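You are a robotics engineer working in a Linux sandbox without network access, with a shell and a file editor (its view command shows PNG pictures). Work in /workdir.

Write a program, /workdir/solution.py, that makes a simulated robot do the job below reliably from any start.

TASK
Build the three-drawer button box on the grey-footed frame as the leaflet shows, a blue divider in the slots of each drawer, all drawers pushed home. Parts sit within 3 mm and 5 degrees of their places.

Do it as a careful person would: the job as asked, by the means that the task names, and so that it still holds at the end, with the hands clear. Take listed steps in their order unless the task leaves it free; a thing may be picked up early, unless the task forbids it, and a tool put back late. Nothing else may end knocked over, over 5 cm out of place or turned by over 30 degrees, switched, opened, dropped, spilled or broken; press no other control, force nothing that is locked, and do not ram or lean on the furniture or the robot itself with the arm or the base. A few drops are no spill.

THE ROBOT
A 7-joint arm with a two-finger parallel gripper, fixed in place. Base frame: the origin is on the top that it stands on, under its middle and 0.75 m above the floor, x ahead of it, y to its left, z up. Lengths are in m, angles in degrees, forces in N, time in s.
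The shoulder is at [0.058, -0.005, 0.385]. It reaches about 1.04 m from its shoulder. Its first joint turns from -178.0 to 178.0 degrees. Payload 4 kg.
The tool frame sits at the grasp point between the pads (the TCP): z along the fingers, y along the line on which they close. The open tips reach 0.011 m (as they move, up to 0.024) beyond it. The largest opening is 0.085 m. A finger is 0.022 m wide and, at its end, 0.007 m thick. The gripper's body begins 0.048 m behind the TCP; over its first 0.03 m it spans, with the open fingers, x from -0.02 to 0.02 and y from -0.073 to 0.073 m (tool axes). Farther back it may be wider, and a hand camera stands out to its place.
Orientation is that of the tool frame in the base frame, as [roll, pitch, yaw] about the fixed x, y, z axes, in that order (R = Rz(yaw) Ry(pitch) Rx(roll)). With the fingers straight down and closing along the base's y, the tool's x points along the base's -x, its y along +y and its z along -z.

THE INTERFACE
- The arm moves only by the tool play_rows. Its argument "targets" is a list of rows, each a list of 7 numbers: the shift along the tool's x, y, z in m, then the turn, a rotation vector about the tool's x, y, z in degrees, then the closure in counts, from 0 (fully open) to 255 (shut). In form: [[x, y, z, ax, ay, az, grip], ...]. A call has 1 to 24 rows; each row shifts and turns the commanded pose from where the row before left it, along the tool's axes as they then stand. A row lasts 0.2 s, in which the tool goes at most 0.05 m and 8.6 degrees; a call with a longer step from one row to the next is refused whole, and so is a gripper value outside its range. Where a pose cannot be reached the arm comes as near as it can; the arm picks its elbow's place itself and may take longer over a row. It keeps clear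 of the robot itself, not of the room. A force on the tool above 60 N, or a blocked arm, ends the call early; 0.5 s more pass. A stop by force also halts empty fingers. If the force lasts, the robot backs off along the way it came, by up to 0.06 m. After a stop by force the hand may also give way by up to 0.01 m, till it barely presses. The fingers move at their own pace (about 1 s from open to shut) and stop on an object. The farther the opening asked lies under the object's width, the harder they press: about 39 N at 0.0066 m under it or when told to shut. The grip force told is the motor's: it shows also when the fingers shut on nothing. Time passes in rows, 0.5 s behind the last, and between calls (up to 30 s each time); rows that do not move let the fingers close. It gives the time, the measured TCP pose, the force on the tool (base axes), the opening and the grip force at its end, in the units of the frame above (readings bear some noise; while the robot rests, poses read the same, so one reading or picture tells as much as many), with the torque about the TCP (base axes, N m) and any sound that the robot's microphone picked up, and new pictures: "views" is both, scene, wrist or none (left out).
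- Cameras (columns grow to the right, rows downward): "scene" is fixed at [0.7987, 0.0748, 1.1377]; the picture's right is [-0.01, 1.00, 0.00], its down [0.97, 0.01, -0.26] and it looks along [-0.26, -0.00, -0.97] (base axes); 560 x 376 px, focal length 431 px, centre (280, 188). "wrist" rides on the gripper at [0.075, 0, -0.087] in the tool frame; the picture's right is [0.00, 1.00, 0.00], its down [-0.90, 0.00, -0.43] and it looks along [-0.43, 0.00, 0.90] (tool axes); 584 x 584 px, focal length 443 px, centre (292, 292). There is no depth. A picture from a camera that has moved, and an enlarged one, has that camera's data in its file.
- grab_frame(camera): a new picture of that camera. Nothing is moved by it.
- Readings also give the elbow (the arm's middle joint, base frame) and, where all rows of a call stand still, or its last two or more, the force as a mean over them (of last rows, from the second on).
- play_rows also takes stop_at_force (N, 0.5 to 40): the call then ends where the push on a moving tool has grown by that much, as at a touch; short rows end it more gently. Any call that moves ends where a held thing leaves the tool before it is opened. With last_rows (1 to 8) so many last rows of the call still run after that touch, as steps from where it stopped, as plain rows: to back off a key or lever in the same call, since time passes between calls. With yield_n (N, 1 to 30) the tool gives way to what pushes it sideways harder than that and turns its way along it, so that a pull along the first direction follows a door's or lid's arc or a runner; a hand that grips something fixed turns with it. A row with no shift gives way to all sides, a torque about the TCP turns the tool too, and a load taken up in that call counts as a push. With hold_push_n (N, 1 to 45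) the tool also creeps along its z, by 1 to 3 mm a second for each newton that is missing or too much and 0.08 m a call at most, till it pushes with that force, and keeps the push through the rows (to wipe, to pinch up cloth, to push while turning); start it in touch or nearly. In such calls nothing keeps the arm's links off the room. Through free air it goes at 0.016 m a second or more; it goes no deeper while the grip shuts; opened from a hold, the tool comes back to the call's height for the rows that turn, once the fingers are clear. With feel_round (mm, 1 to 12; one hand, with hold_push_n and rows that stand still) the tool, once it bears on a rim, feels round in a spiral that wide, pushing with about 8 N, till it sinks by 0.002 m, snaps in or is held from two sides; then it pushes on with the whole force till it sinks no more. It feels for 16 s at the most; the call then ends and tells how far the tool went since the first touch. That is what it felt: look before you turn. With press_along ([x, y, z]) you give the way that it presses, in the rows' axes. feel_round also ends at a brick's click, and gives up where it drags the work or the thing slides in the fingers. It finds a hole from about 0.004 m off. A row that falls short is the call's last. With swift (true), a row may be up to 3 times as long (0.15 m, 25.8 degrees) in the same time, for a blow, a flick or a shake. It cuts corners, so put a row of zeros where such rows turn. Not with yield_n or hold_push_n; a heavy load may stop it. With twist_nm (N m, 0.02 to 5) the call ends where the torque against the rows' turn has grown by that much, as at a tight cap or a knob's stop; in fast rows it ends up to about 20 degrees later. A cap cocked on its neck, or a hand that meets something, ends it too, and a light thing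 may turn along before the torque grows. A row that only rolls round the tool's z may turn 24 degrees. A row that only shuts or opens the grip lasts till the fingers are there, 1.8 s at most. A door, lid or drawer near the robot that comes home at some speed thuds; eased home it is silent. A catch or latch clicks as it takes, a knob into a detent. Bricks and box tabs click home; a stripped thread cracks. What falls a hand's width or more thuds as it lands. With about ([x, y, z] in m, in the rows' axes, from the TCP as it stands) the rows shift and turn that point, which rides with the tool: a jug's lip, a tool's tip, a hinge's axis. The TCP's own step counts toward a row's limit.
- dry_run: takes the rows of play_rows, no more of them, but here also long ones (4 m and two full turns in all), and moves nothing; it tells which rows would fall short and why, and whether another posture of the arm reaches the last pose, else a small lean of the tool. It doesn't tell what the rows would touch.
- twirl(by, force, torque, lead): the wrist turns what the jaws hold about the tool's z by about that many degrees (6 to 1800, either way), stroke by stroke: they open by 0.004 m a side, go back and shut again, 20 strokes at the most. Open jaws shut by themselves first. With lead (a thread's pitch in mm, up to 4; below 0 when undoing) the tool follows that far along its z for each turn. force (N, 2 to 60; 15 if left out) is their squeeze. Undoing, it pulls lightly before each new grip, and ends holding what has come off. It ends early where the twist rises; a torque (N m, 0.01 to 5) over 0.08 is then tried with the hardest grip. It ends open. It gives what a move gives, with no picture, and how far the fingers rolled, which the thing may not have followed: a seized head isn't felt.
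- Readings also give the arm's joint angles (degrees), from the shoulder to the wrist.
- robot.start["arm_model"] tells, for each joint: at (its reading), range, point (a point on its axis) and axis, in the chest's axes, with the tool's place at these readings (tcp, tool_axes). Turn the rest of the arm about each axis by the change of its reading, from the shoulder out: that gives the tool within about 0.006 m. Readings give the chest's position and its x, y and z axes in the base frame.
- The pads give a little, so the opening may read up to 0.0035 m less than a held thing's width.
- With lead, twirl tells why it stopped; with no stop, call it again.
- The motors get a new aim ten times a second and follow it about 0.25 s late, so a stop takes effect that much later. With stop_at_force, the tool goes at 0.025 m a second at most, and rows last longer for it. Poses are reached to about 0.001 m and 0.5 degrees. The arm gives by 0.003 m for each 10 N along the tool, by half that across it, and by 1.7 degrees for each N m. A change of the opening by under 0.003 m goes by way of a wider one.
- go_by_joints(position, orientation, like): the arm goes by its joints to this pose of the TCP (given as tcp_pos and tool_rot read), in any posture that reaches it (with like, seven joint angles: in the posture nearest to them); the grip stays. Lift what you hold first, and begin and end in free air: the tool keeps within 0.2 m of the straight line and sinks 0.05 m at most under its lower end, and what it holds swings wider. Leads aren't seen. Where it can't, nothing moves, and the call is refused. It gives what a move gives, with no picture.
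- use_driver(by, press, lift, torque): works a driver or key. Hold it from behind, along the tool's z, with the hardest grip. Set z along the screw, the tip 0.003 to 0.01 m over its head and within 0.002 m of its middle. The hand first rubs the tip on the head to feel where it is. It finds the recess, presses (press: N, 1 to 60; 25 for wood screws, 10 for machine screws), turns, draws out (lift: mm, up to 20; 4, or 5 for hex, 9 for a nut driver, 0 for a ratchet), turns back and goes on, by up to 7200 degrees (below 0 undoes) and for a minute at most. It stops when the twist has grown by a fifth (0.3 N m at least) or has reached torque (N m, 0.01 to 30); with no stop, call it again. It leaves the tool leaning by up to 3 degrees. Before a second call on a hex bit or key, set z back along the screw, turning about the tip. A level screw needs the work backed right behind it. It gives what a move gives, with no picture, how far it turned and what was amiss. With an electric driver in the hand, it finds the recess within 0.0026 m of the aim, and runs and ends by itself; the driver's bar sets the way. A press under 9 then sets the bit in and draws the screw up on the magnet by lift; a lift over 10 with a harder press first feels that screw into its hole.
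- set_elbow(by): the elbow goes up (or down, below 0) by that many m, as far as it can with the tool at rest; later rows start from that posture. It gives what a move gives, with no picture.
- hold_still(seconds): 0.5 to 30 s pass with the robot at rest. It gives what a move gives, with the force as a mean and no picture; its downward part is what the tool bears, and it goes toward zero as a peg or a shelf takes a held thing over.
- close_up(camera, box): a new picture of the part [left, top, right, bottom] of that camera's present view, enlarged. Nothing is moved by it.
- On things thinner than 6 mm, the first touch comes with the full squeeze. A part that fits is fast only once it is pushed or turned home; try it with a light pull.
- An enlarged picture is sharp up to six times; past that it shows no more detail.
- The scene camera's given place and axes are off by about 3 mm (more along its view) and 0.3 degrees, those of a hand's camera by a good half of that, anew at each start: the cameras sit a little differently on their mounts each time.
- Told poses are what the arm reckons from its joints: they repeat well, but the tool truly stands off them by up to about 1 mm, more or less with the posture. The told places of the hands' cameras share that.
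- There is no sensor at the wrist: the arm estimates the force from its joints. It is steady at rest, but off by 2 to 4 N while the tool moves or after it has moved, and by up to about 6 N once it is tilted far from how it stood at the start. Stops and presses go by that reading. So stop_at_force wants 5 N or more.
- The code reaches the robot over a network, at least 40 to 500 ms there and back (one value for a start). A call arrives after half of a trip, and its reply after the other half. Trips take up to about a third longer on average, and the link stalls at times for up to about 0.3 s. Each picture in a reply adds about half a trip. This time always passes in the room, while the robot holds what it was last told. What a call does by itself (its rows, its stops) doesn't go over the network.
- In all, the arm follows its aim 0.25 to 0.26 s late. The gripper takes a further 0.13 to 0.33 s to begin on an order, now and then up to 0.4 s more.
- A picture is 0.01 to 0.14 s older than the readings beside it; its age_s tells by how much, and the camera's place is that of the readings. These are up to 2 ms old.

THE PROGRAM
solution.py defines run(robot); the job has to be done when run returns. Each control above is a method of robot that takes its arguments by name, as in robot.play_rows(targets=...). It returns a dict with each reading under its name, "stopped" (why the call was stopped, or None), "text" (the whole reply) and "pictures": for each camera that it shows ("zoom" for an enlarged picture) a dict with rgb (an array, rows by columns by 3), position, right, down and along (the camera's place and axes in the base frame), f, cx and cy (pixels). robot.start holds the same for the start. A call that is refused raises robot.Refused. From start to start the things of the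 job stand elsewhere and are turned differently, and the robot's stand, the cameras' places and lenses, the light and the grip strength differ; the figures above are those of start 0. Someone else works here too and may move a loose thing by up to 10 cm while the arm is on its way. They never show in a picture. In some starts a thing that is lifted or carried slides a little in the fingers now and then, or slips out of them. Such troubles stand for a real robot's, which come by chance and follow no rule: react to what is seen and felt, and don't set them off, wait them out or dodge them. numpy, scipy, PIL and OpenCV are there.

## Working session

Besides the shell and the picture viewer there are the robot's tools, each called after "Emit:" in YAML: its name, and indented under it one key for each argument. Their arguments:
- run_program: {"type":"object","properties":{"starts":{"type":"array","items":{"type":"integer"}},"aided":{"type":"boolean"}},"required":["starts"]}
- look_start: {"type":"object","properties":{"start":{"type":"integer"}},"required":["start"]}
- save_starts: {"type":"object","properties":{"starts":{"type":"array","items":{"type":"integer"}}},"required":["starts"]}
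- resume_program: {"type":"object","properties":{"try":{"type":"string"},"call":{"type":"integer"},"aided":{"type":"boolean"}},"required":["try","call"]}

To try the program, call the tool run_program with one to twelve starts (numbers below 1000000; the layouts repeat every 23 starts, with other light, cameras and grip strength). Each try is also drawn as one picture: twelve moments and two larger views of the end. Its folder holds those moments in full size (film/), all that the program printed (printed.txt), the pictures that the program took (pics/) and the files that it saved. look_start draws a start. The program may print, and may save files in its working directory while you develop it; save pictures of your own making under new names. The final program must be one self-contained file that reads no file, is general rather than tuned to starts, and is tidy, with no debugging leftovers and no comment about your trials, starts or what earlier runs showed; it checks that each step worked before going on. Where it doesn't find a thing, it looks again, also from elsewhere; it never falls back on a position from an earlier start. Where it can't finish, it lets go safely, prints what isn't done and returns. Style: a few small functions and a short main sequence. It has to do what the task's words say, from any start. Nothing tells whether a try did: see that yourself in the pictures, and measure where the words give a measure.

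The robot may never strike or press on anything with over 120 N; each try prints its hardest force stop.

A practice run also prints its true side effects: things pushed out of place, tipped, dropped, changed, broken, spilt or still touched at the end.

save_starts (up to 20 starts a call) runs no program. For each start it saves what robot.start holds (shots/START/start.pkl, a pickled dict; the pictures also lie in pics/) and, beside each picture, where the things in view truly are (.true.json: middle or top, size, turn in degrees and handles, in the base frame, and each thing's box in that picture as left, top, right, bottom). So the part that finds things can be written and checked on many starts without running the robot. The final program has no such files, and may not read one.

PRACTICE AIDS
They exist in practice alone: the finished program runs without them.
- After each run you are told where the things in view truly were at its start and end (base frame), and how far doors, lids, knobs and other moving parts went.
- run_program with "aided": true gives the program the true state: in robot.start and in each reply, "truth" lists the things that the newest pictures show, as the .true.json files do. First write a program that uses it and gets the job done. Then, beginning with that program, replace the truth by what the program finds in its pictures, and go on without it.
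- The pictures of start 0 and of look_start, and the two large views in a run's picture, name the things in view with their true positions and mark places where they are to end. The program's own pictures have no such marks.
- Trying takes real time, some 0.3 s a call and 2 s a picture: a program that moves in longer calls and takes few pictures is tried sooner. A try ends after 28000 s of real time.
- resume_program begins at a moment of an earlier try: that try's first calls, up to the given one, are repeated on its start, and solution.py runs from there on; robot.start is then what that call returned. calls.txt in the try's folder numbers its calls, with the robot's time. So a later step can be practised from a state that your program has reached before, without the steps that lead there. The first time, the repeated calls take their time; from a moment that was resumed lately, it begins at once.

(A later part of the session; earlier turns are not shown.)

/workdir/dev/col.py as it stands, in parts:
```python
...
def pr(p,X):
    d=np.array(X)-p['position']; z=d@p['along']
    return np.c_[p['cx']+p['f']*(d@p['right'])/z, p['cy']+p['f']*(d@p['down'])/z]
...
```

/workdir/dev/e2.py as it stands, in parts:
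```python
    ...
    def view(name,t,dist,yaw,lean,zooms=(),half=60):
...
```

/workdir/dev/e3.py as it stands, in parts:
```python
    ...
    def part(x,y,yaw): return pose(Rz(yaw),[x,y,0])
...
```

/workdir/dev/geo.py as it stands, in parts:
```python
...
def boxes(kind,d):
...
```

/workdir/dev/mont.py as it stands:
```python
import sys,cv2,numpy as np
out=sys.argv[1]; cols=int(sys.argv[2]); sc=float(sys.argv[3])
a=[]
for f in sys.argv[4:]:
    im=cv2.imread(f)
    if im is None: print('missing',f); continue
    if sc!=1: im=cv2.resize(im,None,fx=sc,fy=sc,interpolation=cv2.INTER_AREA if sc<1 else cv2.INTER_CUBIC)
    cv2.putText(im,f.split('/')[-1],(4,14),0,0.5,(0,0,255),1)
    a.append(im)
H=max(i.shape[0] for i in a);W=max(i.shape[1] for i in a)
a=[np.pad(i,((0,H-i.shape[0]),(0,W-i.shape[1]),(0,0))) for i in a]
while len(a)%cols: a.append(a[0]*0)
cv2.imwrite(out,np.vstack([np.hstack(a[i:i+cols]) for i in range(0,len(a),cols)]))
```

View /workdir/dev/a.png

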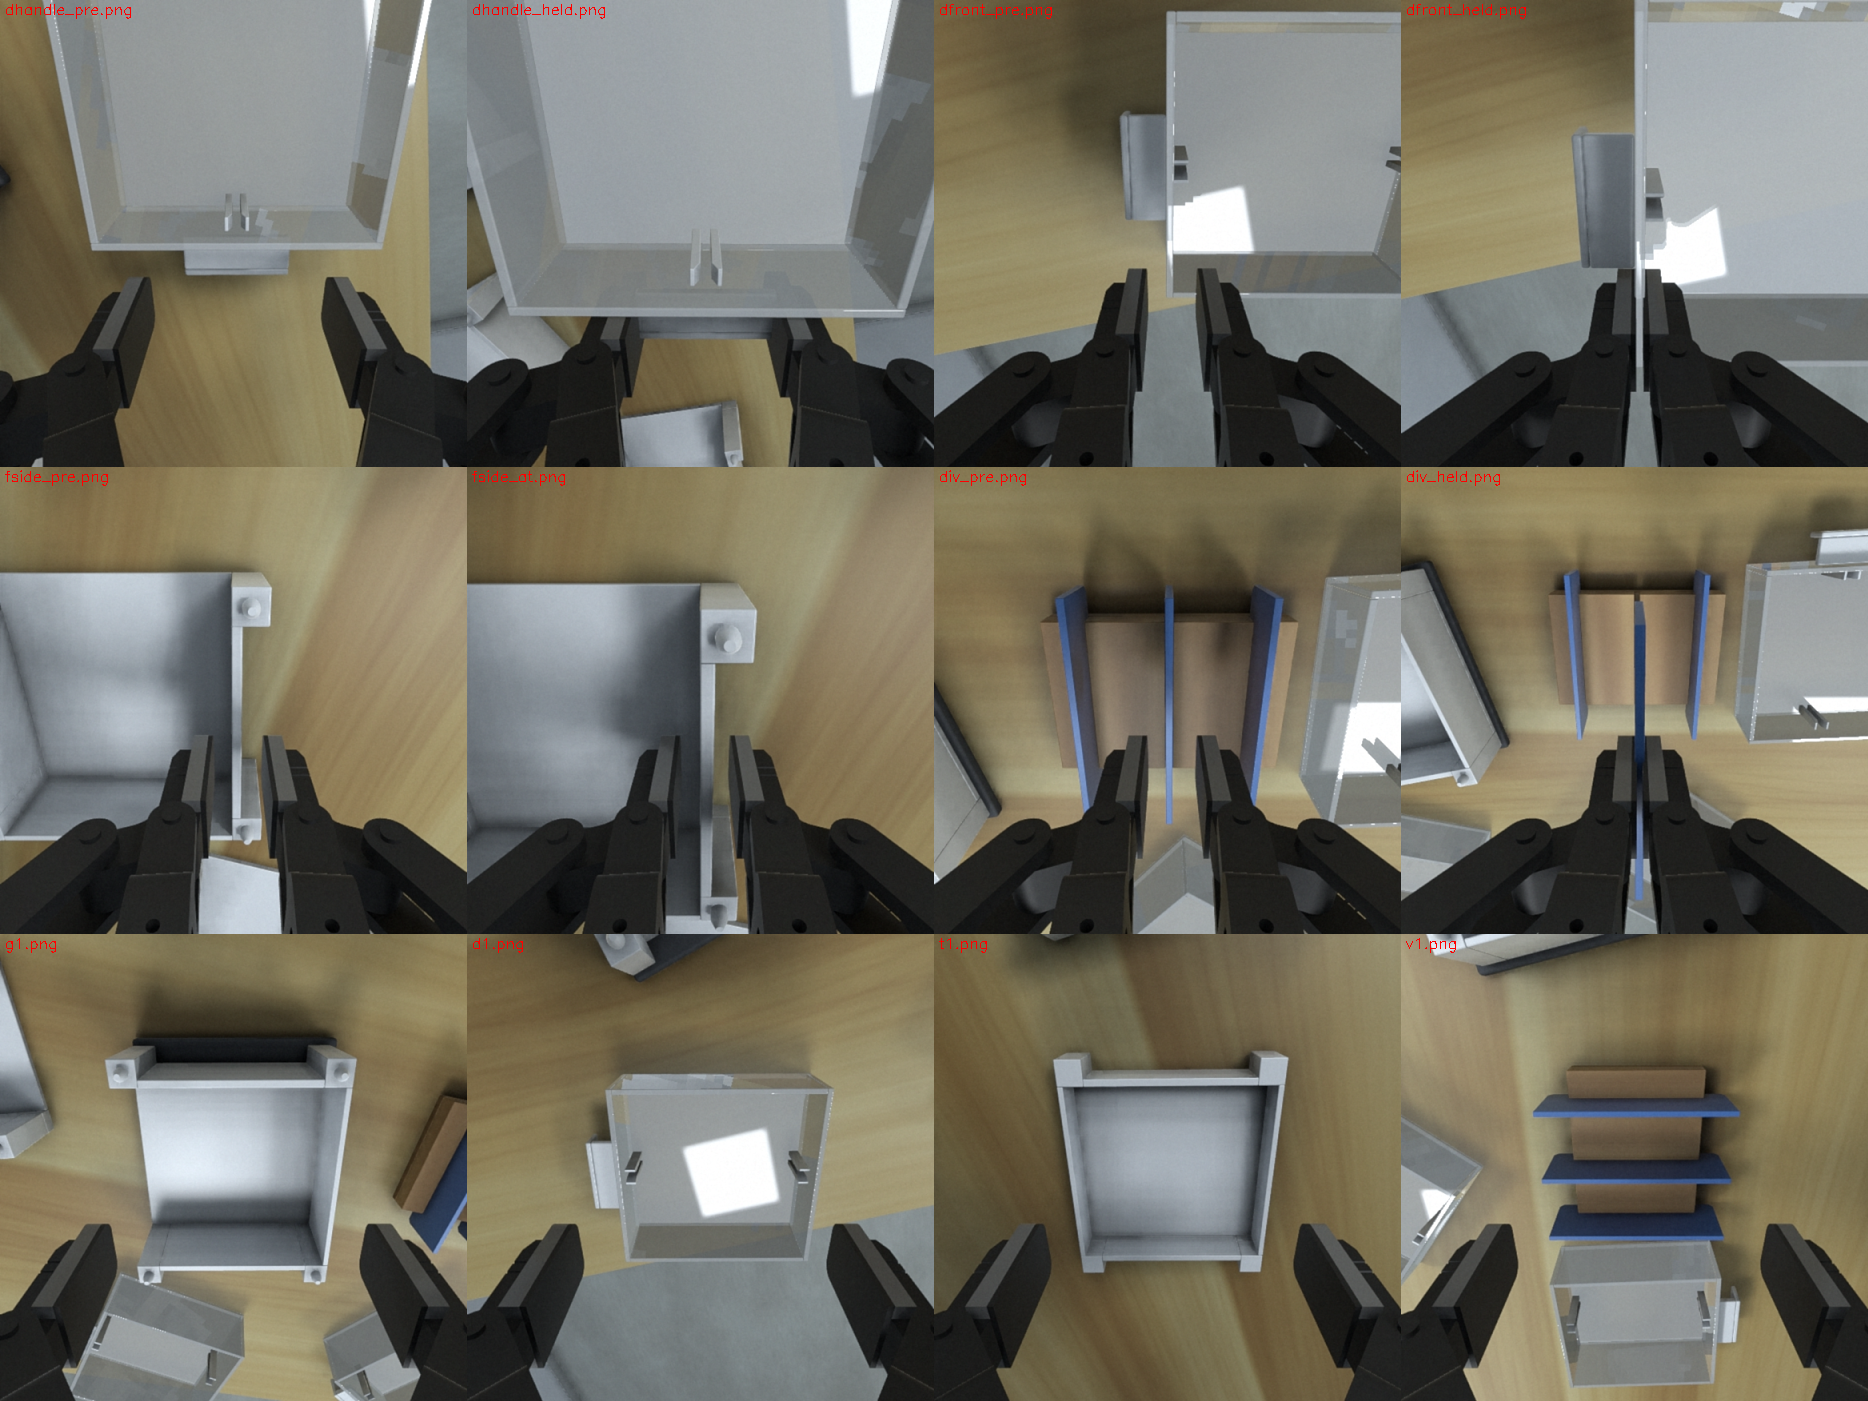

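```bash
mkdir -p /workdir/src; cd /workdir; cat > src/a_geo.py <<'E'
"""Builds the three-drawer button box. Lengths are in mm, angles in degrees, poses are 4x4 matrices."""
import itertools

import cv2
import numpy as np
from scipy.spatial.transform import Rotation


# ---------------------------------------------------------------- geometry

def pose(position=(0, 0, 0), turn=(0, 0, 0)):
    """The pose with that position and rotation vector."""
    matrix = np.eye(4)
    matrix[:3, :3] = Rotation.from_rotvec(np.array(turn, float), degrees=True).as_matrix()
    matrix[:3, 3] = position
    return matrix


def spin(yaw):
    return pose(turn=(0, 0, yaw))


def raised(matrix, height):
    return pose((0, 0, height)) @ matrix


def apply(matrix, points):
    return np.asarray(points) @ matrix[:3, :3].T + matrix[:3, 3]


def offset(start, end):
    """Shift and rotation vector from one pose to another, in the axes of the first."""
    step = inverse(start) @ end
    return np.r_[step[:3, 3], Rotation.from_matrix(step[:3, :3]).as_rotvec(degrees=True)]


def heading(vector):
    return np.degrees(np.arctan2(vector[1], vector[0]))


def wrap(angle):
    return (angle + 180) % 360 - 180


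def ring(radius, count=16):
    angles = np.arange(count) * 2 * np.pi / count
    return radius * np.c_[np.cos(angles), np.sin(angles), 0 * angles]


inverse, norm = np.linalg.inv, np.linalg.norm


def block(x, y, z, mirror=''):
    """Boxes as [low corner, high corner]: the given one and its mirror images along the named axes."""
    signs = itertools.product(*[(1, -1) if axis in mirror else (1,) for axis in 'xyz'])
    return [np.sort(np.array([x, y, z], float).T * sign, axis=0) for sign in signs]


def carcass(height):
    return (block((56, 70), (46, 60), (0, height), 'xy') + block((56, 60), (-46, 46), (0, height), 'x')
            + block((-56, 56), (57, 60), (0, height)) + block((-56, 56), (-60, 57), (0, 4)))


# Each shape has its origin in the middle of its underside and its front toward -y.
SHAPES = {
    'frame': carcass(50),
    'base': carcass(50) + block((-74, 74), (-60, 64), (-8, 0)),
    'tray': carcass(26) + block((-56, 56), (-60, -57), (4, 26)),
    'drawer': (block((52, 55), (-58, 58), (0, 43), 'x') + block((-52, 52), (55, 58), (0, 43), 'y')
               + block((-52, 52), (-55, 55), (0, 3)) + block((1.8, 4.7), (49, 55), (3, 30), 'xy')
               + block((-22, 22), (-73, -58), (28.5, 31.5)) + block((-22, 22), (-76, -73), (15, 31.5))),
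    'divider': block((-1.6, 1.6), (-54.3, 54.3), (3, 38)) + block((-1.6, 1.6), (-51.3, 51.3), (0, 3)),
    'rack': block((-55, 55), (-40, 40), (0, 18)),
    'leaflet': block((-210, 210), (0, 1), (0, 305)),
}


def edge_points(boxes, spacing):
    """Points on the edges of a union of boxes, and the direction of the edge at each."""
    points, axes = [], []
    for corners, axis in itertools.product(boxes, range(3)):
        length = corners[1, axis] - corners[0, axis]
        count = int(length // spacing) or int(length > 2.5)
        for u, v, k in itertools.product((0, 1), (0, 1), range(count)):
            share = np.roll([(k + 0.5) / count, u, v], axis)
            points.append(corners[0] + share * (corners[1] - corners[0]))
            axes.append(axis)
    points, axes, unit = np.array(points), np.array(axes), np.eye(3)
    filled = 0
    for u, v in itertools.product((0.1, -0.1), repeat=2):
        probe = (points + u * unit[(axes + 1) % 3] + v * unit[(axes + 2) % 3])[:, None]
        filled = filled + ((probe > boxes[:, 0]) & (probe < boxes[:, 1])).all(2).any(1)
    return points[filled % 2 == 1], unit[axes[filled % 2 == 1]]


SHAPES = {kind: np.array(boxes) for kind, boxes in SHAPES.items()}
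EDGES = {kind: edge_points(boxes, {'divider': 2, 'leaflet': 8}.get(kind, 4)) for kind, boxes in SHAPES.items()}


class Thing:
    """A union of boxes at a pose."""

    def __init__(self, kind, where, boxes=None):
        self.kind, self.pose = kind, where
        self.boxes = SHAPES[kind] if boxes is None else np.array(boxes)

    def at(self, where):
        return Thing(self.kind, where, self.boxes)

    @property
    def middle(self):
        return apply(self.pose, (self.boxes.min((0, 1)) + self.boxes.max((0, 1))) / 2)

    def hides(self, points, eye):
        """Which of the points it hides from the eye."""
        local = inverse(self.pose)
        start = apply(local, points)[:, None]
        ray = apply(local, eye) - start + 1e-9
        low, high = (self.boxes[:, 0] + 0.1 - start) / ray, (self.boxes[:, 1] - 0.1 - start) / ray
        enter, leave = np.minimum(low, high).max(2), np.maximum(low, high).min(2)
        return ((enter < leave) & (leave > 0) & (enter < 1)).any(1)

    def gap(self, other):
        """Clearance to another thing, by separating axes; below 0 where they overlap."""
        mine, theirs = self.pose[:3, :3].T, other.pose[:3, :3].T
        axes = np.vstack([mine, theirs, np.cross(mine[:, None], theirs).reshape(9, 3)])
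        size = norm(axes, axis=1)
        axes = axes[size > 0.02] / size[size > 0.02, None]
        (a, ra), (b, rb) = [(apply(t.pose, t.boxes.mean(1)) @ axes.T,
                             (t.boxes[:, 1] - t.boxes[:, 0]) / 2 @ abs(axes @ t.pose[:3, :3]).T) for t in (self, other)]
        return (abs(a[:, None] - b) - ra[:, None] - rb).max(2).min()

E
cat > src/b_vision.py <<'E'

# ---------------------------------------------------------------- vision

ON_TABLE = np.array([50, 50, 1.5, 0.3, 0.3, 50])     # how far a resting thing may be off its guess, per axis


class View:
    """A picture, its camera's pose, and what is known to be in the way."""

    def __init__(self, picture, camera=None, blockers=()):
        if camera is None:
            camera = pose(1000 * np.asarray(picture['position']))
            axes = np.array([picture['right'], picture['down'], picture['along']]).T
            camera[:3, :3] = Rotation.from_matrix(axes).as_matrix()
        self.eye, self.to_camera, self.blockers = camera[:3, 3], inverse(camera), list(blockers)
        self.focal, self.centre = picture['f'], np.array([picture['cx'], picture['cy']]) - 0.5
        red, green, blue = cv2.split(cv2.GaussianBlur(np.log(picture['rgb'].astype(np.float32) + 12), (0, 0), 0.7))
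        self.image = np.dstack([(red + green + blue) / 3, (red + green) / 2 - blue])    # brightness, yellowness
        self.size, self.fields = np.array(red.shape[::-1]), {}

    def project(self, points):
        local = apply(self.to_camera, points)
        return local[..., :2] / np.maximum(local[..., 2:], 1) * self.focal + self.centre

    def scale(self, point):
        """Pixels per mm at that point."""
        return self.focal / norm(point - self.eye)

    def edge_field(self, blur):
        """Edge direction at each pixel as a doubled-angle vector, spread over about so many pixels."""
        level = max(0, round(2 * np.log2(blur / 0.7)))
        if level not in self.fields:
            dx, dy = (cv2.Sobel(self.image, -1, *order) / 8 for order in ((1, 0), (0, 1)))
            field = np.dstack([(dx * dx - dy * dy).sum(2), (2 * dx * dy).sum(2)])
            field /= norm(field, axis=2, keepdims=True) + 0.025 ** 2
            field = cv2.GaussianBlur(field, (0, 0), 0.7 * 2 ** (level / 2))
            self.fields[level] = field / (norm(field, axis=2, keepdims=True) + 0.7 * 2 ** (-level / 3))
        return self.fields[level]

    def sight(self, thing, pivot, others=(), stride=1):
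        """The thing's visible edge points: pixels, normals, and pixel motion per mm and degree about the pivot."""
        points, directions = (part[::stride] for part in EDGES[thing.kind])
        points, directions = apply(thing.pose, points), directions @ thing.pose[:3, :3].T
        pixels = self.project(points)
        seen = ((pixels > 4) & (pixels < self.size - 5)).all(1)
        for blocker in (thing, *self.blockers, *others):
            seen[seen] = ~blocker.hides(points[seen], self.eye)
        points, pixels = points[seen], pixels[seen]
        along = self.project(points + 0.1 * directions[seen]) - pixels
        normals = along[:, ::-1] * [-1, 1] / (norm(along, axis=1, keepdims=True) + 1e-9)
        axes = pivot[:3, :3].T
        moves = [*axes, *(np.radians(np.cross(axis, points - pivot[:3, 3])) for axis in axes)]
        return pixels, normals, np.stack([(self.project(points + 0.01 * m) - pixels) / 0.01 for m in moves], 2)

    def nearest_edges(self, pixels, normals, reach):
        """Distance along each normal to the nearest clear edge in the picture, and its contrast."""
        steps = np.arange(-reach - 1.5, reach + 1.51, 0.5)
        line = pixels[:, None] + steps[:, None] * normals[:, None]
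        profile = sum(sample(self.image, line + k * normals[:, None, ::-1] * [-1, 1]) for k in (-1.5, 0, 1.5)) / 3
        slope = norm(profile[:, 2:] - profile[:, :-2], axis=2)
        before, here, after, steps = slope[:, :-2], slope[:, 1:-1], slope[:, 2:], steps[2:-2]
        merit = ((here > before) & (here >= after)) * np.minimum(here, 0.06) * np.exp(-1.4 * (steps / reach) ** 2)
        best = np.arange(len(pixels)), merit.argmax(1)
        fine = 0.25 * (before - after)[best] / np.minimum((before - 2 * here + after)[best], -1e-9)
        return steps[best[1]] + np.clip(fine, -0.5, 0.5), here[best] * (merit[best] > 0)


def sample(image, pixels):
    return cv2.remap(image, pixels.astype(np.float32), None, cv2.INTER_LINEAR)


def shifted(thing, pivot, motion):
    return thing.at(pivot @ pose(motion[:3], motion[3:]) @ inverse(pivot) @ thing.pose)


def scan(view, thing, pivot, reach, step, others=()):
    """Tries a grid of motions within the reach (mm and degrees); gives the best match and its score."""
    pixels, normals, motion = view.sight(thing, pivot, others, 3 if step > 3 else 1)
    if len(pixels) < 8:
        return 0, thing
    counts = np.ceil(np.array(reach) / step).astype(int)
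    grid = np.array(list(itertools.product(*[np.linspace(-r, r, 2 * n + 1) for r, n in zip(reach, counts)])))
    moved = pixels + (grid @ motion.reshape(-1, 6).T).reshape(len(grid), -1, 2)
    wanted = np.c_[normals[:, 0] ** 2 - normals[:, 1] ** 2, 2 * normals[:, 0] * normals[:, 1]]
    field = view.edge_field(0.6 * step * view.scale(thing.middle))
    scores = sample(field, moved).reshape(len(grid), -1) @ wanted.ravel() / (len(pixels) + 8)
    return scores.max(), shifted(thing, pivot, grid[scores.argmax()])


def polish(view, thing, pivot, slack, others=()):
    """Fits all six axes to the nearest edges; the result tells its share and surplus of matched edge points."""
    total = np.zeros(6)
    for reach in (3, 3, 2.5, 2.5, 2, 2, 2):
        fitted = shifted(thing, pivot, total)
        pixels, normals, motion = view.sight(fitted, pivot, others)
        if len(pixels) < 20:
            fitted.share = fitted.surplus = 0
            return fitted
        miss, contrast = view.nearest_edges(pixels, normals, reach)
        weight = np.clip(contrast / 0.04 - 0.25, 0, 1) / (1 + (3 * miss / reach) ** 2) ** 2
        rate = np.einsum('ni,nij->nj', normals, motion)
        total += np.linalg.solve(rate.T * weight @ rate + np.diag(slack ** -2.0), rate.T @ (weight * miss) - total / slack ** 2)
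    fitted.share = np.mean((abs(miss) < 1) & (contrast > 0.015))
    fitted.surplus = (fitted.share - 0.45) * len(pixels)
    return fitted


def locate(view, thing, reach, others=(), slack=ON_TABLE, pivot=None):
    """Coarse-to-fine fit of a thing that is within the reach of its pose."""
    reach, step = np.array(reach, float), max(reach) / 4
    finest = max(0.5, 1.2 / view.scale(thing.middle))
    while True:
        step = max(step, finest)
        thing = scan(view, thing, pose(thing.middle) if pivot is None else pivot, reach, step, others)[1]
        if step == finest:
            return polish(view, thing, pose(thing.middle) if pivot is None else pivot, slack, others)
        reach, step = np.minimum(reach, 1.5 * step), step / 2.5


def identify(view, spot, rests, others=(), reach=30, keep=3):
    """The best fit near a spot on the table among things at rest, each tried at every yaw."""
    fits = []
    for thing in rests:
        turned = [thing.at(pose((*spot[:2], 0), (0, 0, yaw)) @ thing.pose) for yaw in range(0, 360, 15)]
        found = [scan(view, t, pose(t.middle), (reach, reach, 0, 0, 0, 5), max(5, reach / 7), others) for t in turned]
        found.sort(key=lambda pair: -pair[0])
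        fits += [locate(view, t, (8, 8, 0, 0, 0, 6), others) for _, t in found[:keep]]
    return max(fits, key=lambda t: t.surplus)

E
cat > dev/tv1.py <<'E'
import sys,pickle,glob,time
exec(open('src/a_geo.py').read()); exec(open('src/b_vision.py').read())
RESTS=[Thing('frame',pose()),Thing('base',pose((0,0,8))),Thing('tray',pose()),Thing('drawer',pose())]
tru={'g':(452.2,130),'d':(572.3,-27.9),'w':(282.6,15.3),'t':(77,-293)}
for f in sorted(glob.glob('runs/005_start0/[gdwt]*.pkl')):
    d=pickle.load(open(f,'rb')); n=f.split('/')[-1][:-4]
    v=View(d['pic']); t0=time.time(); out=[]
    for r in RESTS:
        t=identify(v,np.array(tru[n[0]])+[15,-20],[r])
        out.append(f"{t.kind} {t.share:.2f} {t.surplus:4.0f} {np.round(t.pose[:3,3],1)} {heading(t.pose[:3,0]):.1f}")
    print(n,f'{time.time()-t0:.1f}s',' | '.join(out))
E
python3 dev/tv1.py
```

```text
d0 0.6s frame 0.41  -15 [575.5 -34.1  -1.2] 31.1 | base 0.38  -25 [571.9 -39.1   7.4] 31.1 | tray 0.39  -26 [570.7 -29.4  -0.8] -148.7 | drawer 0.95  237 [572.4 -28.4  -0.6] -58.9
d1 0.5s frame 0.40  -18 [568.7 -22.8  -0.7] 31.1 | base 0.31  -61 [558.  -17.9   7.5] -148.6 | tray 0.58   51 [578.  -35.4   1.3] -148.8 | drawer 0.88  200 [ 5.729e+02 -2.870e+01  4.000e-01] -58.8
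d2 0.5s frame 0.40  -20 [ 5.664e+02 -2.450e+01  5.000e-01] 121.3 | base 0.34  -48 [554.7 -29.3   7.9] -58.7 | tray 0.50   22 [581.8 -19.3   0.8] 31.2 | drawer 0.93  220 [ 5.707e+02 -2.620e+01  3.000e-01] -58.8
d3 0.6s frame 0.38  -29 [ 5.652e+02 -3.160e+01 -2.000e-01] -59.0 | base 0.38  -35 [571.7 -22.2   7.8] 121.1 | tray 0.50   18 [568.1 -18.4   0.6] -148.9 | drawer 0.85  188 [ 5.683e+02 -2.850e+01  3.000e-01] -58.8
d4 0.6s frame 0.38  -28 [ 5.735e+02 -3.730e+01  4.000e-01] 31.2 | base 0.24  -93 [556.2 -29.2   7.1] -59.4 | tray 0.47    8 [569.5 -31.6   0.7] -148.8 | drawer 0.86  181 [ 5.706e+02 -3.060e+01  2.000e-01] -58.9
d5 0.6s frame 0.32  -49 [ 5.70e+02 -2.71e+01  1.00e-01] 121.3 | base 0.26 -102 [562.5 -25.3   7.5] 121.1 | tray 0.42  -10 [ 5.915e+02 -2.560e+01 -5.000e-01] -149.1 | drawer 0.83  176 [ 5.731e+02 -2.690e+01  4.000e-01] -58.8
g0 0.5s frame 0.73  106 [451.7 132.2   1.5] -33.0 | base 0.92  179 [452.1 130.    7.9] -32.8 | tray 0.49   15 [4.564e+02 1.268e+02 1.000e-01] 57.3 | drawer 0.47    8 [4.605e+02 1.321e+02 2.000e-01] 147.3
g1 0.6s frame 0.57   49 [454.8 131.2   1.3] -32.6 | base 0.89  206 [452.6 129.9   8.8] -32.7 | tray 0.42  -14 [ 4.528e+02  1.299e+02 -4.000e-01] 147.0 | drawer 0.42  -16 [444.6 143.2   1. ] -32.8
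g2 0.6s frame 0.55   41 [447.9 133.6   0. ] -32.7 | base 0.93  209 [449.3 131.1   8.8] -32.7 | tray 0.41  -16 [444.6 129.1  -1.7] 147.3 | drawer 0.44   -4 [436.6 123.8   0.6] 57.3
g3 0.5s frame 0.64   77 [448.6 130.4   1.3] -32.8 | base 0.87  195 [448.3 128.1   8.2] -32.7 | tray 0.46    4 [ 4.600e+02  1.205e+02 -4.000e-01] 57.2 | drawer 0.42  -12 [4.678e+02 1.236e+02 4.000e-01] -32.8
g4 0.6s frame 0.61   59 [449.  126.9   1.8] -32.8 | base 0.91  204 [451.2 126.8   8.6] -32.8 | tray 0.45   -1 [456.8 132.3   1.4] 147.3 | drawer 0.40  -23 [452.8 142.3   0. ] -122.7
g5 0.5s frame 0.49   18 [453.2 131.1   0.6] -33.3 | base 0.86  211 [451.4 131.5   8.7] -32.8 | tray 0.40  -22 [432.6 135.7   0.8] -122.5 | drawer 0.37  -36 [432.2 132.4  -0.8] 147.1
t0 0.5s frame 0.56   40 [  66.6 -292.    -0.5] -151.8 | base 0.48   10 [  69.7 -303.4    8.1] -61.7 | tray 0.97  209 [ 7.510e+01 -2.948e+02  1.000e-01] -151.8 | drawer 0.55   47 [  71.1 -294.    -0.7] 28.3
t1 0.6s frame 0.48   10 [ 7.160e+01 -2.885e+02 -1.000e-01] -151.8 | base 0.44   -6 [  61.8 -292.2    8.7] 118.3 | tray 0.94  203 [  74.6 -295.2    0.8] -151.8 | drawer 0.52   32 [  76.1 -294.3   -0.3] -61.8
t2 0.5s frame 0.51   23 [  67.4 -292.2   -0.6] -61.8 | base 0.41  -17 [  65.8 -292.3    7.5] 28.5 | tray 0.98  210 [  76.7 -293.5    0.4] 28.2 | drawer 0.54   43 [  69.5 -287.6   -0.3] -61.8
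t3 0.5s frame 0.36  -39 [  64.9 -292.9   -0.5] -62.0 | base 0.45   -0 [  73.2 -298.3    7.5] 118.3 | tray 0.92  192 [  75.3 -290.5    0.9] 28.2 | drawer 0.53   35 [ 6.480e+01 -2.962e+02 -1.000e-01] 118.2
t4 0.6s frame 0.48   11 [  68.8 -299.8   -0.4] -151.7 | base 0.37  -34 [  65.4 -298.3    8.1] 28.8 | tray 0.96  202 [  72.8 -292.5    0.5] 28.3 | drawer 0.52   32 [  73.8 -301.3   -0.7] -61.8
w1 0.5s frame 0.94  199 [279.   14.2   0.5] 151.9 | base 0.63   86 [280.6  15.3   6.1] 151.8 | tray 0.45   -1 [280.4  16.9   0.6] 151.8 | drawer 0.48   14 [266.5  15.5  -0.6] 151.9
w2 0.5s frame 0.90  189 [282.1  12.9   0.8] 151.9 | base 0.52   28 [281.1  14.8   7.2] 151.9 | tray 0.42  -14 [279.7  23.    0.6] 62.0 | drawer 0.30  -65 [277.5  18.5   0.5] -28.1
w3 0.5s frame 0.93  193 [283.1  15.9   0.5] 151.9 | base 0.59   66 [281.8  15.1   6.9] 151.9 | tray 0.51   25 [281.4  21.1   0.7] -118.1 | drawer 0.41  -17 [267.7  19.8   0.4] -28.0
w4 0.5s frame 0.95  184 [280.1  16.9   0.3] 151.9 | base 0.68  108 [278.1  17.    7.5] 152.0 | tray 0.47    7 [284.1  19.1  -0.4] -28.0 | drawer 0.39  -28 [274.5  15.5  -0.4] -118.1
```

```bash
cd /workdir; cat > src/c_survey.py <<'E'

# ---------------------------------------------------------------- finding things on the table

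CELL = 8
GRID = np.stack(np.meshgrid(np.arange(-500, 1200, CELL), np.arange(-900, 1100, CELL), [0.0]), -1)[:, :, 0]
BOX_RESTS = [Thing('frame', pose()), Thing('base', pose((0, 0, 8))), Thing('tray', pose()), Thing('drawer', pose())]
DIVIDER_RESTS = [Thing('divider', pose((0, 0, 6))), Thing('divider', pose((-19, 0, 1.6), (0, 90, 0)))]
LEAFLET_RESTS = [Thing('leaflet', pose((0, -76, 0), (-30, 0, 0)))]


def table_maps(view, height):
    """Where a level plane at that height shows wood, grey, blue and edges."""
    yellow = view.image[..., 1]
    level = cv2.threshold(np.clip(128 + 128 * yellow, 0, 255).astype(np.uint8), 0, 1, cv2.THRESH_OTSU)[0] / 128 - 1
    blue = np.clip(np.median(yellow[yellow < level]) - yellow - 0.1, 0, 0.3)
    maps = np.dstack([yellow >= level, yellow < level, blue, norm(view.edge_field(1), axis=2)]).astype(np.float32)
    maps = cv2.GaussianBlur(maps, (0, 0), 0.4 * CELL * view.scale(view.eye * [1, 1, 0]))
    return cv2.split(sample(maps, view.project(GRID + [0, 0, height])))


def around(cells, inner, outer):
    """Mean of a map over a ring about each cell."""
    steps = np.arange(-(outer // CELL), outer // CELL + 1) * CELL
    radius = np.hypot(steps, steps[:, None])
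    kernel = ((radius >= inner) & (radius <= outer)).astype(np.float32)
    return cv2.filter2D(cells, -1, kernel / kernel.sum(), borderType=cv2.BORDER_CONSTANT)


def peaks(score, least, count):
    top = (score >= cv2.dilate(score, np.ones((13, 13)))) & (score > least)
    return list(GRID[top][np.argsort(-score[top])[:count]])


def box_spots(view):
    wood, grey, _, edges = table_maps(view, 25)
    return peaks(around(grey, 0, 56) ** 3 * around(wood, 80, 112) * around(edges, 40, 72) ** 0.5, 0.04, 16)


def divider_spots(view):
    wood, _, blue, _ = table_maps(view, 25)
    return peaks(around(blue, 0, 56) * around(wood, 0, 96), 0.0005, 4)


def leaflet_spots(view):
    _, grey, _, edges = table_maps(view, 130)
    return peaks(around(grey * edges, 0, 136) * around(grey, 0, 136) ** 2, 0.05, 3)

E
cat > dev/tv2.py <<'E'
import sys,pickle,glob,time,json
for f in ('a_geo','b_vision','c_survey'): exec(open(f'src/{f}.py').read())
np.set_printoptions(suppress=True,precision=1)
KN={'grey-footed drawer frame':'base','white drawer frame':'frame','white top tray':'tray','frosted drawer':'drawer','blue divider':'divider'}
def draw(im,v,t,col):
    px,_,_=v.sight(t,pose())
    for p in px: cv2.circle(im,tuple(np.round(p).astype(int)),0,col,-1)
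for s in map(int,sys.argv[1:]):
    d=pickle.load(open(f'shots/{s}/start.pkl','rb')); p=d['pictures']['scene']
    tr=json.load(open(f'shots/{s}/pics/000_scene.true.json'))['things']
    v=View(p); im=p['rgb'][...,::-1].copy(); t0=time.time()
    def near(x,kinds):
        c=[(norm(np.array(t['centre'][:2])*1000-x[:2]),t) for t in tr if KN.get(t['name'],'leaflet') in kinds]
        return min(c,key=lambda a:a[0]) if c else (999,None)
    out=[]
    for sp in box_spots(v):
        e,t=near(sp,('base','frame','tray','drawer'))
        f=identify(v,sp,BOX_RESTS)
        ok=e<50 and f.kind==KN[t['name']] and abs(wrap((heading(f.pose[:3,0])-t['yaw'])*(2 if f.kind=='tray' else 1)))<8
        out.append(f"{'%s(%d)'%(KN[t['name']][0],e) if e<50 else '-'}{'+' if ok else '/'+f.kind[0]}{f.share:.2f}")
        cv2.circle(im,tuple(np.round(v.project(sp+[0,0,25])).astype(int)),3,(0,0,255),-1)
        if f.share>.6: draw(im,v,f,(0,255,0))
    print(s,' '.join(out))
    print('    div',[int(near(sp,('divider',))[0]) for sp in divider_spots(v)],end=' leaf ')
    fs=[identify(v,sp,LEAFLET_RESTS,reach=120) for sp in leaflet_spots(v)]
    for f in fs:
        e,t=near(apply(f.pose,[0,0,0])+spin(heading(f.pose[:3,0]))[:3,1]*96.5,('leaflet',))
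        print(f'{f.share:.2f}/{f.surplus:.0f} e={e:.0f}',end='; ')
    if fs: draw(im,v,max(fs,key=lambda f:f.surplus),(255,0,255))
    print(f'{time.time()-t0:.0f}s')
    cv2.imwrite(f'dev/sv{s}.png',im)
E
python3 dev/tv2.py $(seq 0 11) > /tmp/a.txt & python3 dev/tv2.py $(seq 12 23) > /tmp/b.txt; wait; cat /tmp/a.txt /tmp/b.txt; python3 dev/mont.py dev/a.png 4 0.85 $(for i in $(seq 0 11); do echo dev/sv$i.png; done)
```

```text
0 t(1)+0.91 b(1)+0.89 f(7)+0.88 f(7)/b0.76 d(6)+0.69 d(3)+0.79 d(5)+0.63 -/d0.66 -/d0.60 -/t0.44 -/b0.51 -/t0.33 -/b0.38 -/f0.58 -/f0.45 -/t0.48
    div [6] leaf 0.92/109 e=999; 0.62/23 e=999; 0.40/-9 e=999; 18s
1 d(9)+0.80 b(1)+0.86 f(4)+0.82 f(9)/b0.78 d(3)+0.79 t(7)/t0.68 d(9)+0.75 -/d0.63 -/d0.67 -/f0.43 -/f0.47 -/d0.53 -/d0.46 -/d0.46 -/f0.45 -/f0.41
    div [830, 19] leaf 1.00/62 e=999; 0.56/22 e=999; 0.58/30 e=999; 19s
2 t(4)+0.95 f(4)+0.85 b(7)+0.92 d(11)+0.79 f(10)+0.85 d(11)+0.81 d(1)+0.78 -/d0.67 -/t0.59 -/f0.32 -/f0.49 -/f0.46 -/t0.34 -/f0.31 -/f0.29 -/f0.23
    div [4] leaf 0.59/33 e=106; 0.67/25 e=111; 0.62/44 e=323; 18s
3 t(2)+0.93 f(4)/b0.84 b(4)+0.88 f(6)/b0.80 d(10)+0.77 d(11)+0.80 d(10)+0.75 -/d0.66 -/d0.76 -/t0.69 -/d0.67 -/b0.59 -/d0.52 -/b0.66 -/f0.38 -/d0.52
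    div [3, 856] leaf 1.00/128 e=3; 1.00/128 e=3; 0.58/31 e=299; 15s
4 b(5)+0.94 f(8)+0.91 d(9)+0.85 f(1)+0.87 d(11)+0.85 d(14)+0.84 t(12)+0.72 -/f0.65 -/d0.66 -/f0.64 -/f0.30 -/b0.55 -/d0.50 -/f0.46 -/f0.29 -/f0.19
    div [9, 360] leaf 0.74/67 e=999; 0.53/15 e=999; 0.45/1 e=999; 18s
5 t(6)+0.97 d(5)+0.85 d(11)+0.82 b(27)+0.63 f(18)+0.86 -/b0.57 d(16)/f0.46 f(3)/d0.60 -/f0.45 -/f0.43 -/d0.69 -/f0.36 -/t0.36 -/f0.19 -/f0.22 -/f0.39
    div [16, 356] leaf 0.43/-6 e=999; 0.65/33 e=999; 0.55/18 e=999; 19s
6 t(14)+0.92 f(8)+0.90 f(7)+0.86 d(4)+0.79 d(2)+0.76 b(2)+0.92 d(6)+0.90 -/b0.62 -/b0.61 -/d0.41 -/t0.43 -/f0.43 -/b0.59 -/f0.38 -/f0.30 -/f0.19
    div [15, 363] leaf 0.89/71 e=7; 0.62/23 e=941; 0.51/18 e=576; 18s
7 t(5)+0.90 b(3)+0.84 f(16)+0.80 d(17)+0.80 d(20)/d0.69 -/d0.71 f(7)/b0.58 -/b0.48 d(17)+0.51 -/f0.58 -/t0.52 -/f0.64 -/d0.69 -/f0.45 -/f0.60 -/d0.69
    div [661, 20] leaf 0.83/88 e=999; 0.58/25 e=999; 0.69/64 e=999; 16s
8 t(5)+0.86 d(6)/f0.71 f(5)+0.87 d(14)+0.90 f(3)+0.88 d(5)+0.74 b(7)+0.87 -/t0.62 -/b0.57 -/t0.62 -/b0.56 -/d0.57 -/f0.63 -/b0.56 -/t0.66 -/f0.61
    div [9, 431, 306] leaf 1.00/144 e=999; 1.00/144 e=999; 0.63/49 e=999; 16s
9 t(7)+0.93 b(7)+0.94 d(7)+0.79 f(7)+0.93 d(13)+0.81 f(4)/b0.79 d(17)+0.75 -/b0.53 -/d0.67 -/d0.61 -/b0.42 -/f0.47 -/d0.48 -/d0.54 -/d0.64 -/t0.39
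    div [591, 15] leaf 0.94/132 e=5; 0.53/20 e=654; 0.58/21 e=953; 18s
10 t(6)+0.92 d(10)+0.82 d(1)+0.79 f(1)/b0.83 d(6)+0.78 b(9)+0.86 -/d0.62 -/t0.74 f(36)/t0.57 -/d0.75 -/b0.61 -/b0.58 -/d0.42 -/f0.41 -/f0.42 -/t0.36
    div [7, 271] leaf 1.00/132 e=999; 0.64/52 e=999; 0.63/47 e=999; 15s
11 t(8)+0.96 f(9)+0.95 b(8)+0.98 f(4)+0.87 d(3)+0.74 d(10)+0.79 d(7)+0.73 -/t0.60 -/t0.69 -/b0.42 -/b0.58 -/d0.53 -/b0.43 -/f0.43 -/f0.40 -/f0.20
    div [5, 253] leaf 0.96/70 e=7; 0.54/21 e=751; 0.50/11 e=647; 17s
12 b(6)+0.89 d(4)+0.88 d(3)+0.88 f(13)+0.86 f(9)+0.87 d(8)+0.88 -/b0.56 -/d0.67 t(31)/b0.49 -/f0.49 -/f0.71 -/d0.50 -/b0.34 -/t0.58 -/f0.21 -/t0.15
    div [15, 305] leaf 0.93/86 e=999; 0.98/66 e=999; 0.61/37 e=999; 20s
13 f(7)/b0.76 t(10)+0.86 d(5)+0.81 d(6)+0.78 f(13)+0.84 d(10)/t0.66 b(38)/d0.57 -/t0.37 -/d0.66 -/f0.58 -/d0.54 -/f0.47 -/d0.31 -/t0.22 -/t0.35 -/f0.24
    div [2, 666] leaf 0.67/43 e=136; 0.65/53 e=256; 0.49/7 e=877; 18s
14 f(8)+0.92 d(8)+0.83 b(4)+0.95 t(15)/t0.83 f(8)/b0.76 d(3)/t0.72 d(11)/t0.70 -/f0.57 -/f0.54 -/b0.61 -/d0.59 -/d0.61 -/d0.58 -/d0.51 -/d0.47 -/f0.39
    div [605, 15] leaf 0.59/33 e=174; 0.95/134 e=5; 0.59/38 e=333; 19s
15 t(6)+0.93 d(8)+0.81 d(7)+0.72 d(11)+0.75 f(1)+0.80 f(21)+0.73 -/d0.61 -/b0.60 b(11)+0.63 -/t0.46 -/d0.59 -/b0.44 -/b0.45 -/d0.70 -/b0.63 -/f0.67
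    div [6] leaf 0.99/80 e=999; 0.69/64 e=999; 0.60/40 e=999; 17s
16 t(5)+0.92 f(9)+0.84 b(10)+0.82 d(7)+0.83 f(2)+0.90 d(9)+0.76 d(3)+0.80 -/t0.67 -/b0.49 -/d0.63 -/d0.46 -/t0.61 -/t0.69 -/b0.62 -/f0.34 -/d0.50
    div [9, 258, 415] leaf 0.92/124 e=236; 0.81/82 e=204; 0.65/30 e=275; 18s
17 t(4)+0.90 f(8)+0.90 d(7)+0.84 f(3)/b0.90 d(7)+0.80 d(2)+0.82 b(13)+0.88 -/b0.67 -/t0.59 -/b0.40 -/d0.48 -/f0.43 -/t0.66 -/d0.34 -/b0.35 -/d0.62
    div [10, 251, 422, 364] leaf 0.84/58 e=3; 0.50/10 e=474; 0.61/37 e=440; 19s
18 d(26)+0.86 d(15)+0.83 t(32)+0.82 f(43)/b0.74 f(19)+0.84 d(32)+0.86 b(5)+0.79 -/d0.63 -/d0.57 -/f0.56 -/b0.54 -/d0.61 -/t0.63 -/d0.56 -/t0.53 -/t0.57
    div [17, 783] leaf 1.00/148 e=999; 1.00/148 e=999; 1.00/148 e=999; 17s
19 t(9)+0.90 b(5)+0.91 f(13)/b0.78 f(8)+0.94 d(7)+0.77 d(12)+0.78 d(10)+0.82 -/d0.70 -/d0.68 -/d0.70 -/d0.70 -/b0.75 -/d0.69 -/d0.46 -/t0.31 -/t0.45
    div [15, 362, 301] leaf 1.00/75 e=9; 0.59/38 e=492; 0.54/23 e=919; 18s
20 t(9)+0.87 b(5)+0.96 f(7)/b0.82 d(8)+0.84 f(5)+0.84 d(10)+0.84 d(6)+0.83 -/d0.55 -/f0.58 -/b0.59 -/b0.60 -/b0.62 -/d0.62 -/d0.56 -/d0.44 -/t0.25
    div [18, 576] leaf 0.86/95 e=999; 0.60/27 e=999; 0.71/63 e=999; 18s
21 t(9)+0.95 f(8)+0.96 d(14)+0.94 d(10)+0.83 d(5)+0.72 f(3)/b0.86 b(9)+0.89 -/d0.66 -/d0.59 -/d0.61 -/d0.64 -/b0.60 -/b0.60 -/f0.43 -/f0.45 -/f0.35
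    div [18, 257, 467] leaf 0.77/55 e=7; 0.77/56 e=7; 0.76/74 e=892; 17s
22 t(9)+0.97 f(7)/b0.85 d(12)+0.82 f(4)+0.87 d(2)+0.77 b(5)+0.88 d(12)+0.65 -/d0.64 -/d0.58 -/d0.48 -/b0.45 -/f0.49 -/f0.50 -/t0.62 -/t0.41 -/t0.43
    div [15, 550] leaf 0.78/90 e=999; 0.61/44 e=999; 0.61/44 e=999; 15s
23 t(11)/f0.91 f(13)+0.92 b(9)+0.97 f(13)/b0.79 d(22)/t0.69 d(10)/d0.75 d(13)+0.72 -/f0.64 -/d0.72 -/t0.42 -/f0.42 -/f0.43 -/d0.51 -/d0.61 -/d0.53 -/b0.44
    div [14] leaf 1.00/111 e=10; 1.00/111 e=10; 0.66/56 e=493; 13s<string>:36: RuntimeWarning: invalid value encountered in sqrt
<string>:36: RuntimeWarning: invalid value encountered in sqrt
```

View /workdir/dev/a.png

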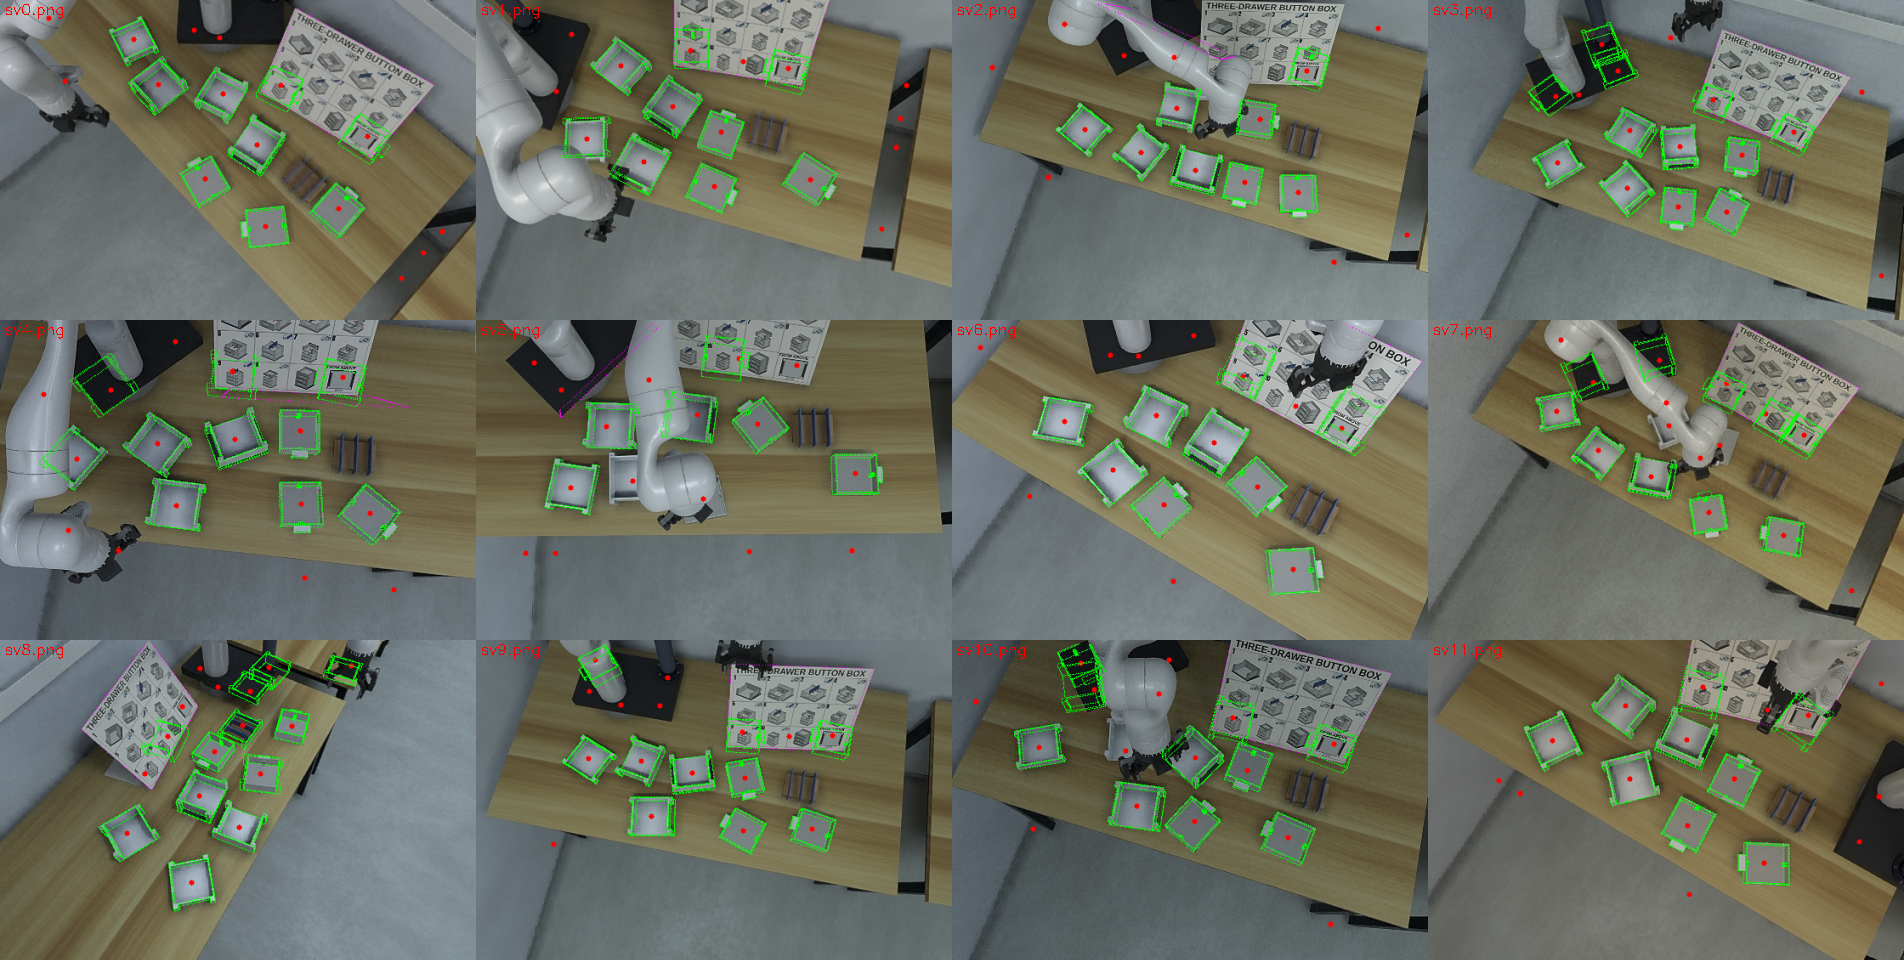

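```bash
cd /workdir; python3 - <<'E'
import re
s=open('src/b_vision.py').read()
old=s[s.index('def scan('):s.index('def polish(')]
new='''def strides(thing, step):
    """Shifts and turns that move the thing's edges by about that step."""
    return step * np.repeat([1, 120 / np.ptp(thing.boxes, (0, 1)).max()], 3)


def scan(view, thing, pivot, reach, step, others=()):
    """Tries a grid of motions within the reach (mm and degrees); gives the best score and its match."""
    pixels, normals, motion = view.sight(thing, pivot, others, 3 if step > 3 else 1)
    if len(pixels) < 8:
        return 0, thing
    counts = np.round(reach / strides(thing, step) + 0.3).astype(int)
    grid = np.array(list(itertools.product(*[np.arange(-n, n + 1) for n in counts]))) * strides(thing, step)
    moved = pixels + (grid @ motion.reshape(-1, 6).T).reshape(len(grid), -1, 2)
    wanted = np.c_[normals[:, 0] ** 2 - normals[:, 1] ** 2, 2 * normals[:, 0] * normals[:, 1]]
    field = view.edge_field(0.6 * step * view.scale(thing.middle))
    scores = sample(field, moved).reshape(len(grid), -1) @ wanted.ravel() / (len(pixels) + 8)
    return scores.max(), shifted(thing, pivot, grid[scores.argmax()])


'''
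s=s.replace(old,new)
s=s.replace("reach, step = np.minimum(reach, 1.5 * step), step / 2.5","reach, step = np.minimum(reach, strides(thing, 1.5 * step)), step / 2.5")
old=s[s.index('def identify('):]
new='''def identify(view, spot, rests, others=(), reach=30):
    """The best fit near a spot on the table among things at rest, each tried at every yaw."""
    fits, step = [], reach / 7
    for thing in rests:
        turned = [thing.at(pose((*spot[:2], 0), (0, 0, yaw)) @ thing.pose) for yaw in range(0, 360, 15)]
        found = [scan(view, t, pose(t.middle), (reach, reach, 0, 0, 0, 6), step, others) for t in turned]
        found.sort(key=lambda pair: -pair[0])
        fits += [locate(view, t, strides(t, 2 * step) * [1, 1, 0, 0, 0, 1], others) for _, t in found[:4]]
    return max(fits, key=lambda t: t.surplus)

'''
s=s.replace(old,new)
open('src/b_vision.py','w').write(s)
s=open('src/c_survey.py').read()
s=s.replace("around(edges, 40, 72) ** 0.5","abs(around(edges, 40, 72)) ** 0.5")
open('src/c_survey.py','w').write(s)
E
cat > dev/tv3.py <<'E'
import sys,pickle,glob,time,json
for f in ('a_geo','b_vision','c_survey'): exec(open(f'src/{f}.py').read())
for s in map(int,sys.argv[1:]):
    d=pickle.load(open(f'shots/{s}/start.pkl','rb')); p=d['pictures']['scene']
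    v=View(p); im=p['rgb'][...,::-1].copy(); t0=time.time()
    sps=leaflet_spots(v)
    fs=[identify(v,sp,LEAFLET_RESTS,reach=110) for sp in sps]
    print(s,[f'{f.share:.2f}/{f.surplus:.0f}' for f in fs],f'{time.time()-t0:.0f}s')
    for sp in sps: cv2.circle(im,tuple(np.round(v.project(sp+[0,0,130])).astype(int)),4,(0,0,255),-1)
    f=max(fs,key=lambda f:f.surplus)
    cv2.polylines(im,[np.round(v.project(apply(f.pose,[[-210,0,0],[210,0,0],[210,0,305],[-210,0,305]]))).astype(np.int32)],False,(255,0,255),2)
    cv2.imwrite(f'dev/sv{s}.png',im)
E
python3 dev/tv3.py $(seq 0 19) > /tmp/a.txt & python3 dev/tv3.py $(seq 20 39) > /tmp/b.txt; wait; cat /tmp/a.txt /tmp/b.txt; python3 dev/mont.py dev/a.png 8 0.42 $(for i in $(seq 0 39); do echo dev/sv$i.png; done)
```

```text
0 ['0.92/110', '0.66/28', '0.49/7'] 1s
1 ['1.00/62', '0.69/52', '0.68/50'] 1s
2 ['0.74/68', '0.73/45', '0.67/56'] 1s
3 ['1.00/128', '1.00/128', '0.86/50'] 1s
4 ['0.91/59', '0.67/44', '0.51/12'] 1s
5 ['0.53/22', '0.64/31', '0.64/30'] 1s
6 ['0.90/73', '0.71/37', '0.52/18'] 1s
7 ['0.83/88', '0.72/47', '0.73/76'] 1s
8 ['1.00/144', '1.00/144', '0.69/48'] 1s
9 ['0.94/132', '0.50/10', '0.61/24'] 1s
10 ['1.00/132', '0.78/49', '0.63/47'] 1s
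11 ['0.96/70', '0.57/21', '0.50/10'] 1s
12 ['0.84/71', '0.77/46', '0.56/28'] 1s
13 ['0.87/93', '0.63/49', '0.51/10'] 1s
14 ['0.93/116', '0.95/134', '0.78/55'] 1s
15 ['0.99/80', '0.58/34', '0.61/42'] 1s
16 ['0.84/101', '1.00/78', '0.64/28'] 1s
17 ['0.85/60', '0.65/35', '0.59/32'] 1s
18 ['1.00/148', '1.00/148', '1.00/148'] 1s
19 ['1.00/75', '0.64/51', '0.53/18'] 0s
20 ['0.94/115', '0.63/30', '0.73/76'] 1s
21 ['0.75/52', '0.80/60', '0.74/70'] 1s
22 ['0.57/33', '0.62/46', '0.64/53'] 1s
23 ['1.00/111', '1.00/111', '0.59/38'] 1s
24 ['0.89/83', '0.89/72', '0.47/5'] 1s
25 ['0.85/78', '0.58/27', '0.67/60'] 1s
26 ['0.89/45', '0.66/40', '0.51/10'] 1s
27 ['1.00/85', '0.75/69', '0.78/68'] 1s
28 ['0.86/40', '0.80/61', '0.55/27'] 1s
29 ['1.00/136', '0.74/57', '0.62/42'] 1s
30 ['0.56/17', '0.66/56', '0.79/43'] 1s
31 ['0.99/117', '0.87/91', '0.50/11'] 1s
32 ['1.00/79', '0.63/34', '0.62/23'] 1s
33 ['1.00/85', '0.80/90', '0.56/25'] 1s
34 ['1.00/142', '1.00/142', '0.62/31'] 1s
35 ['0.87/62', '0.66/58', '0.59/32'] 1s
36 ['0.88/85', '0.87/83', '0.54/17'] 1s
37 ['0.97/122', '0.51/16', '0.54/21'] 1s
38 ['0.85/101', '0.83/67', '0.53/15'] 1s
39 ['1.00/80', '0.65/33', '0.59/34'] 1s
```

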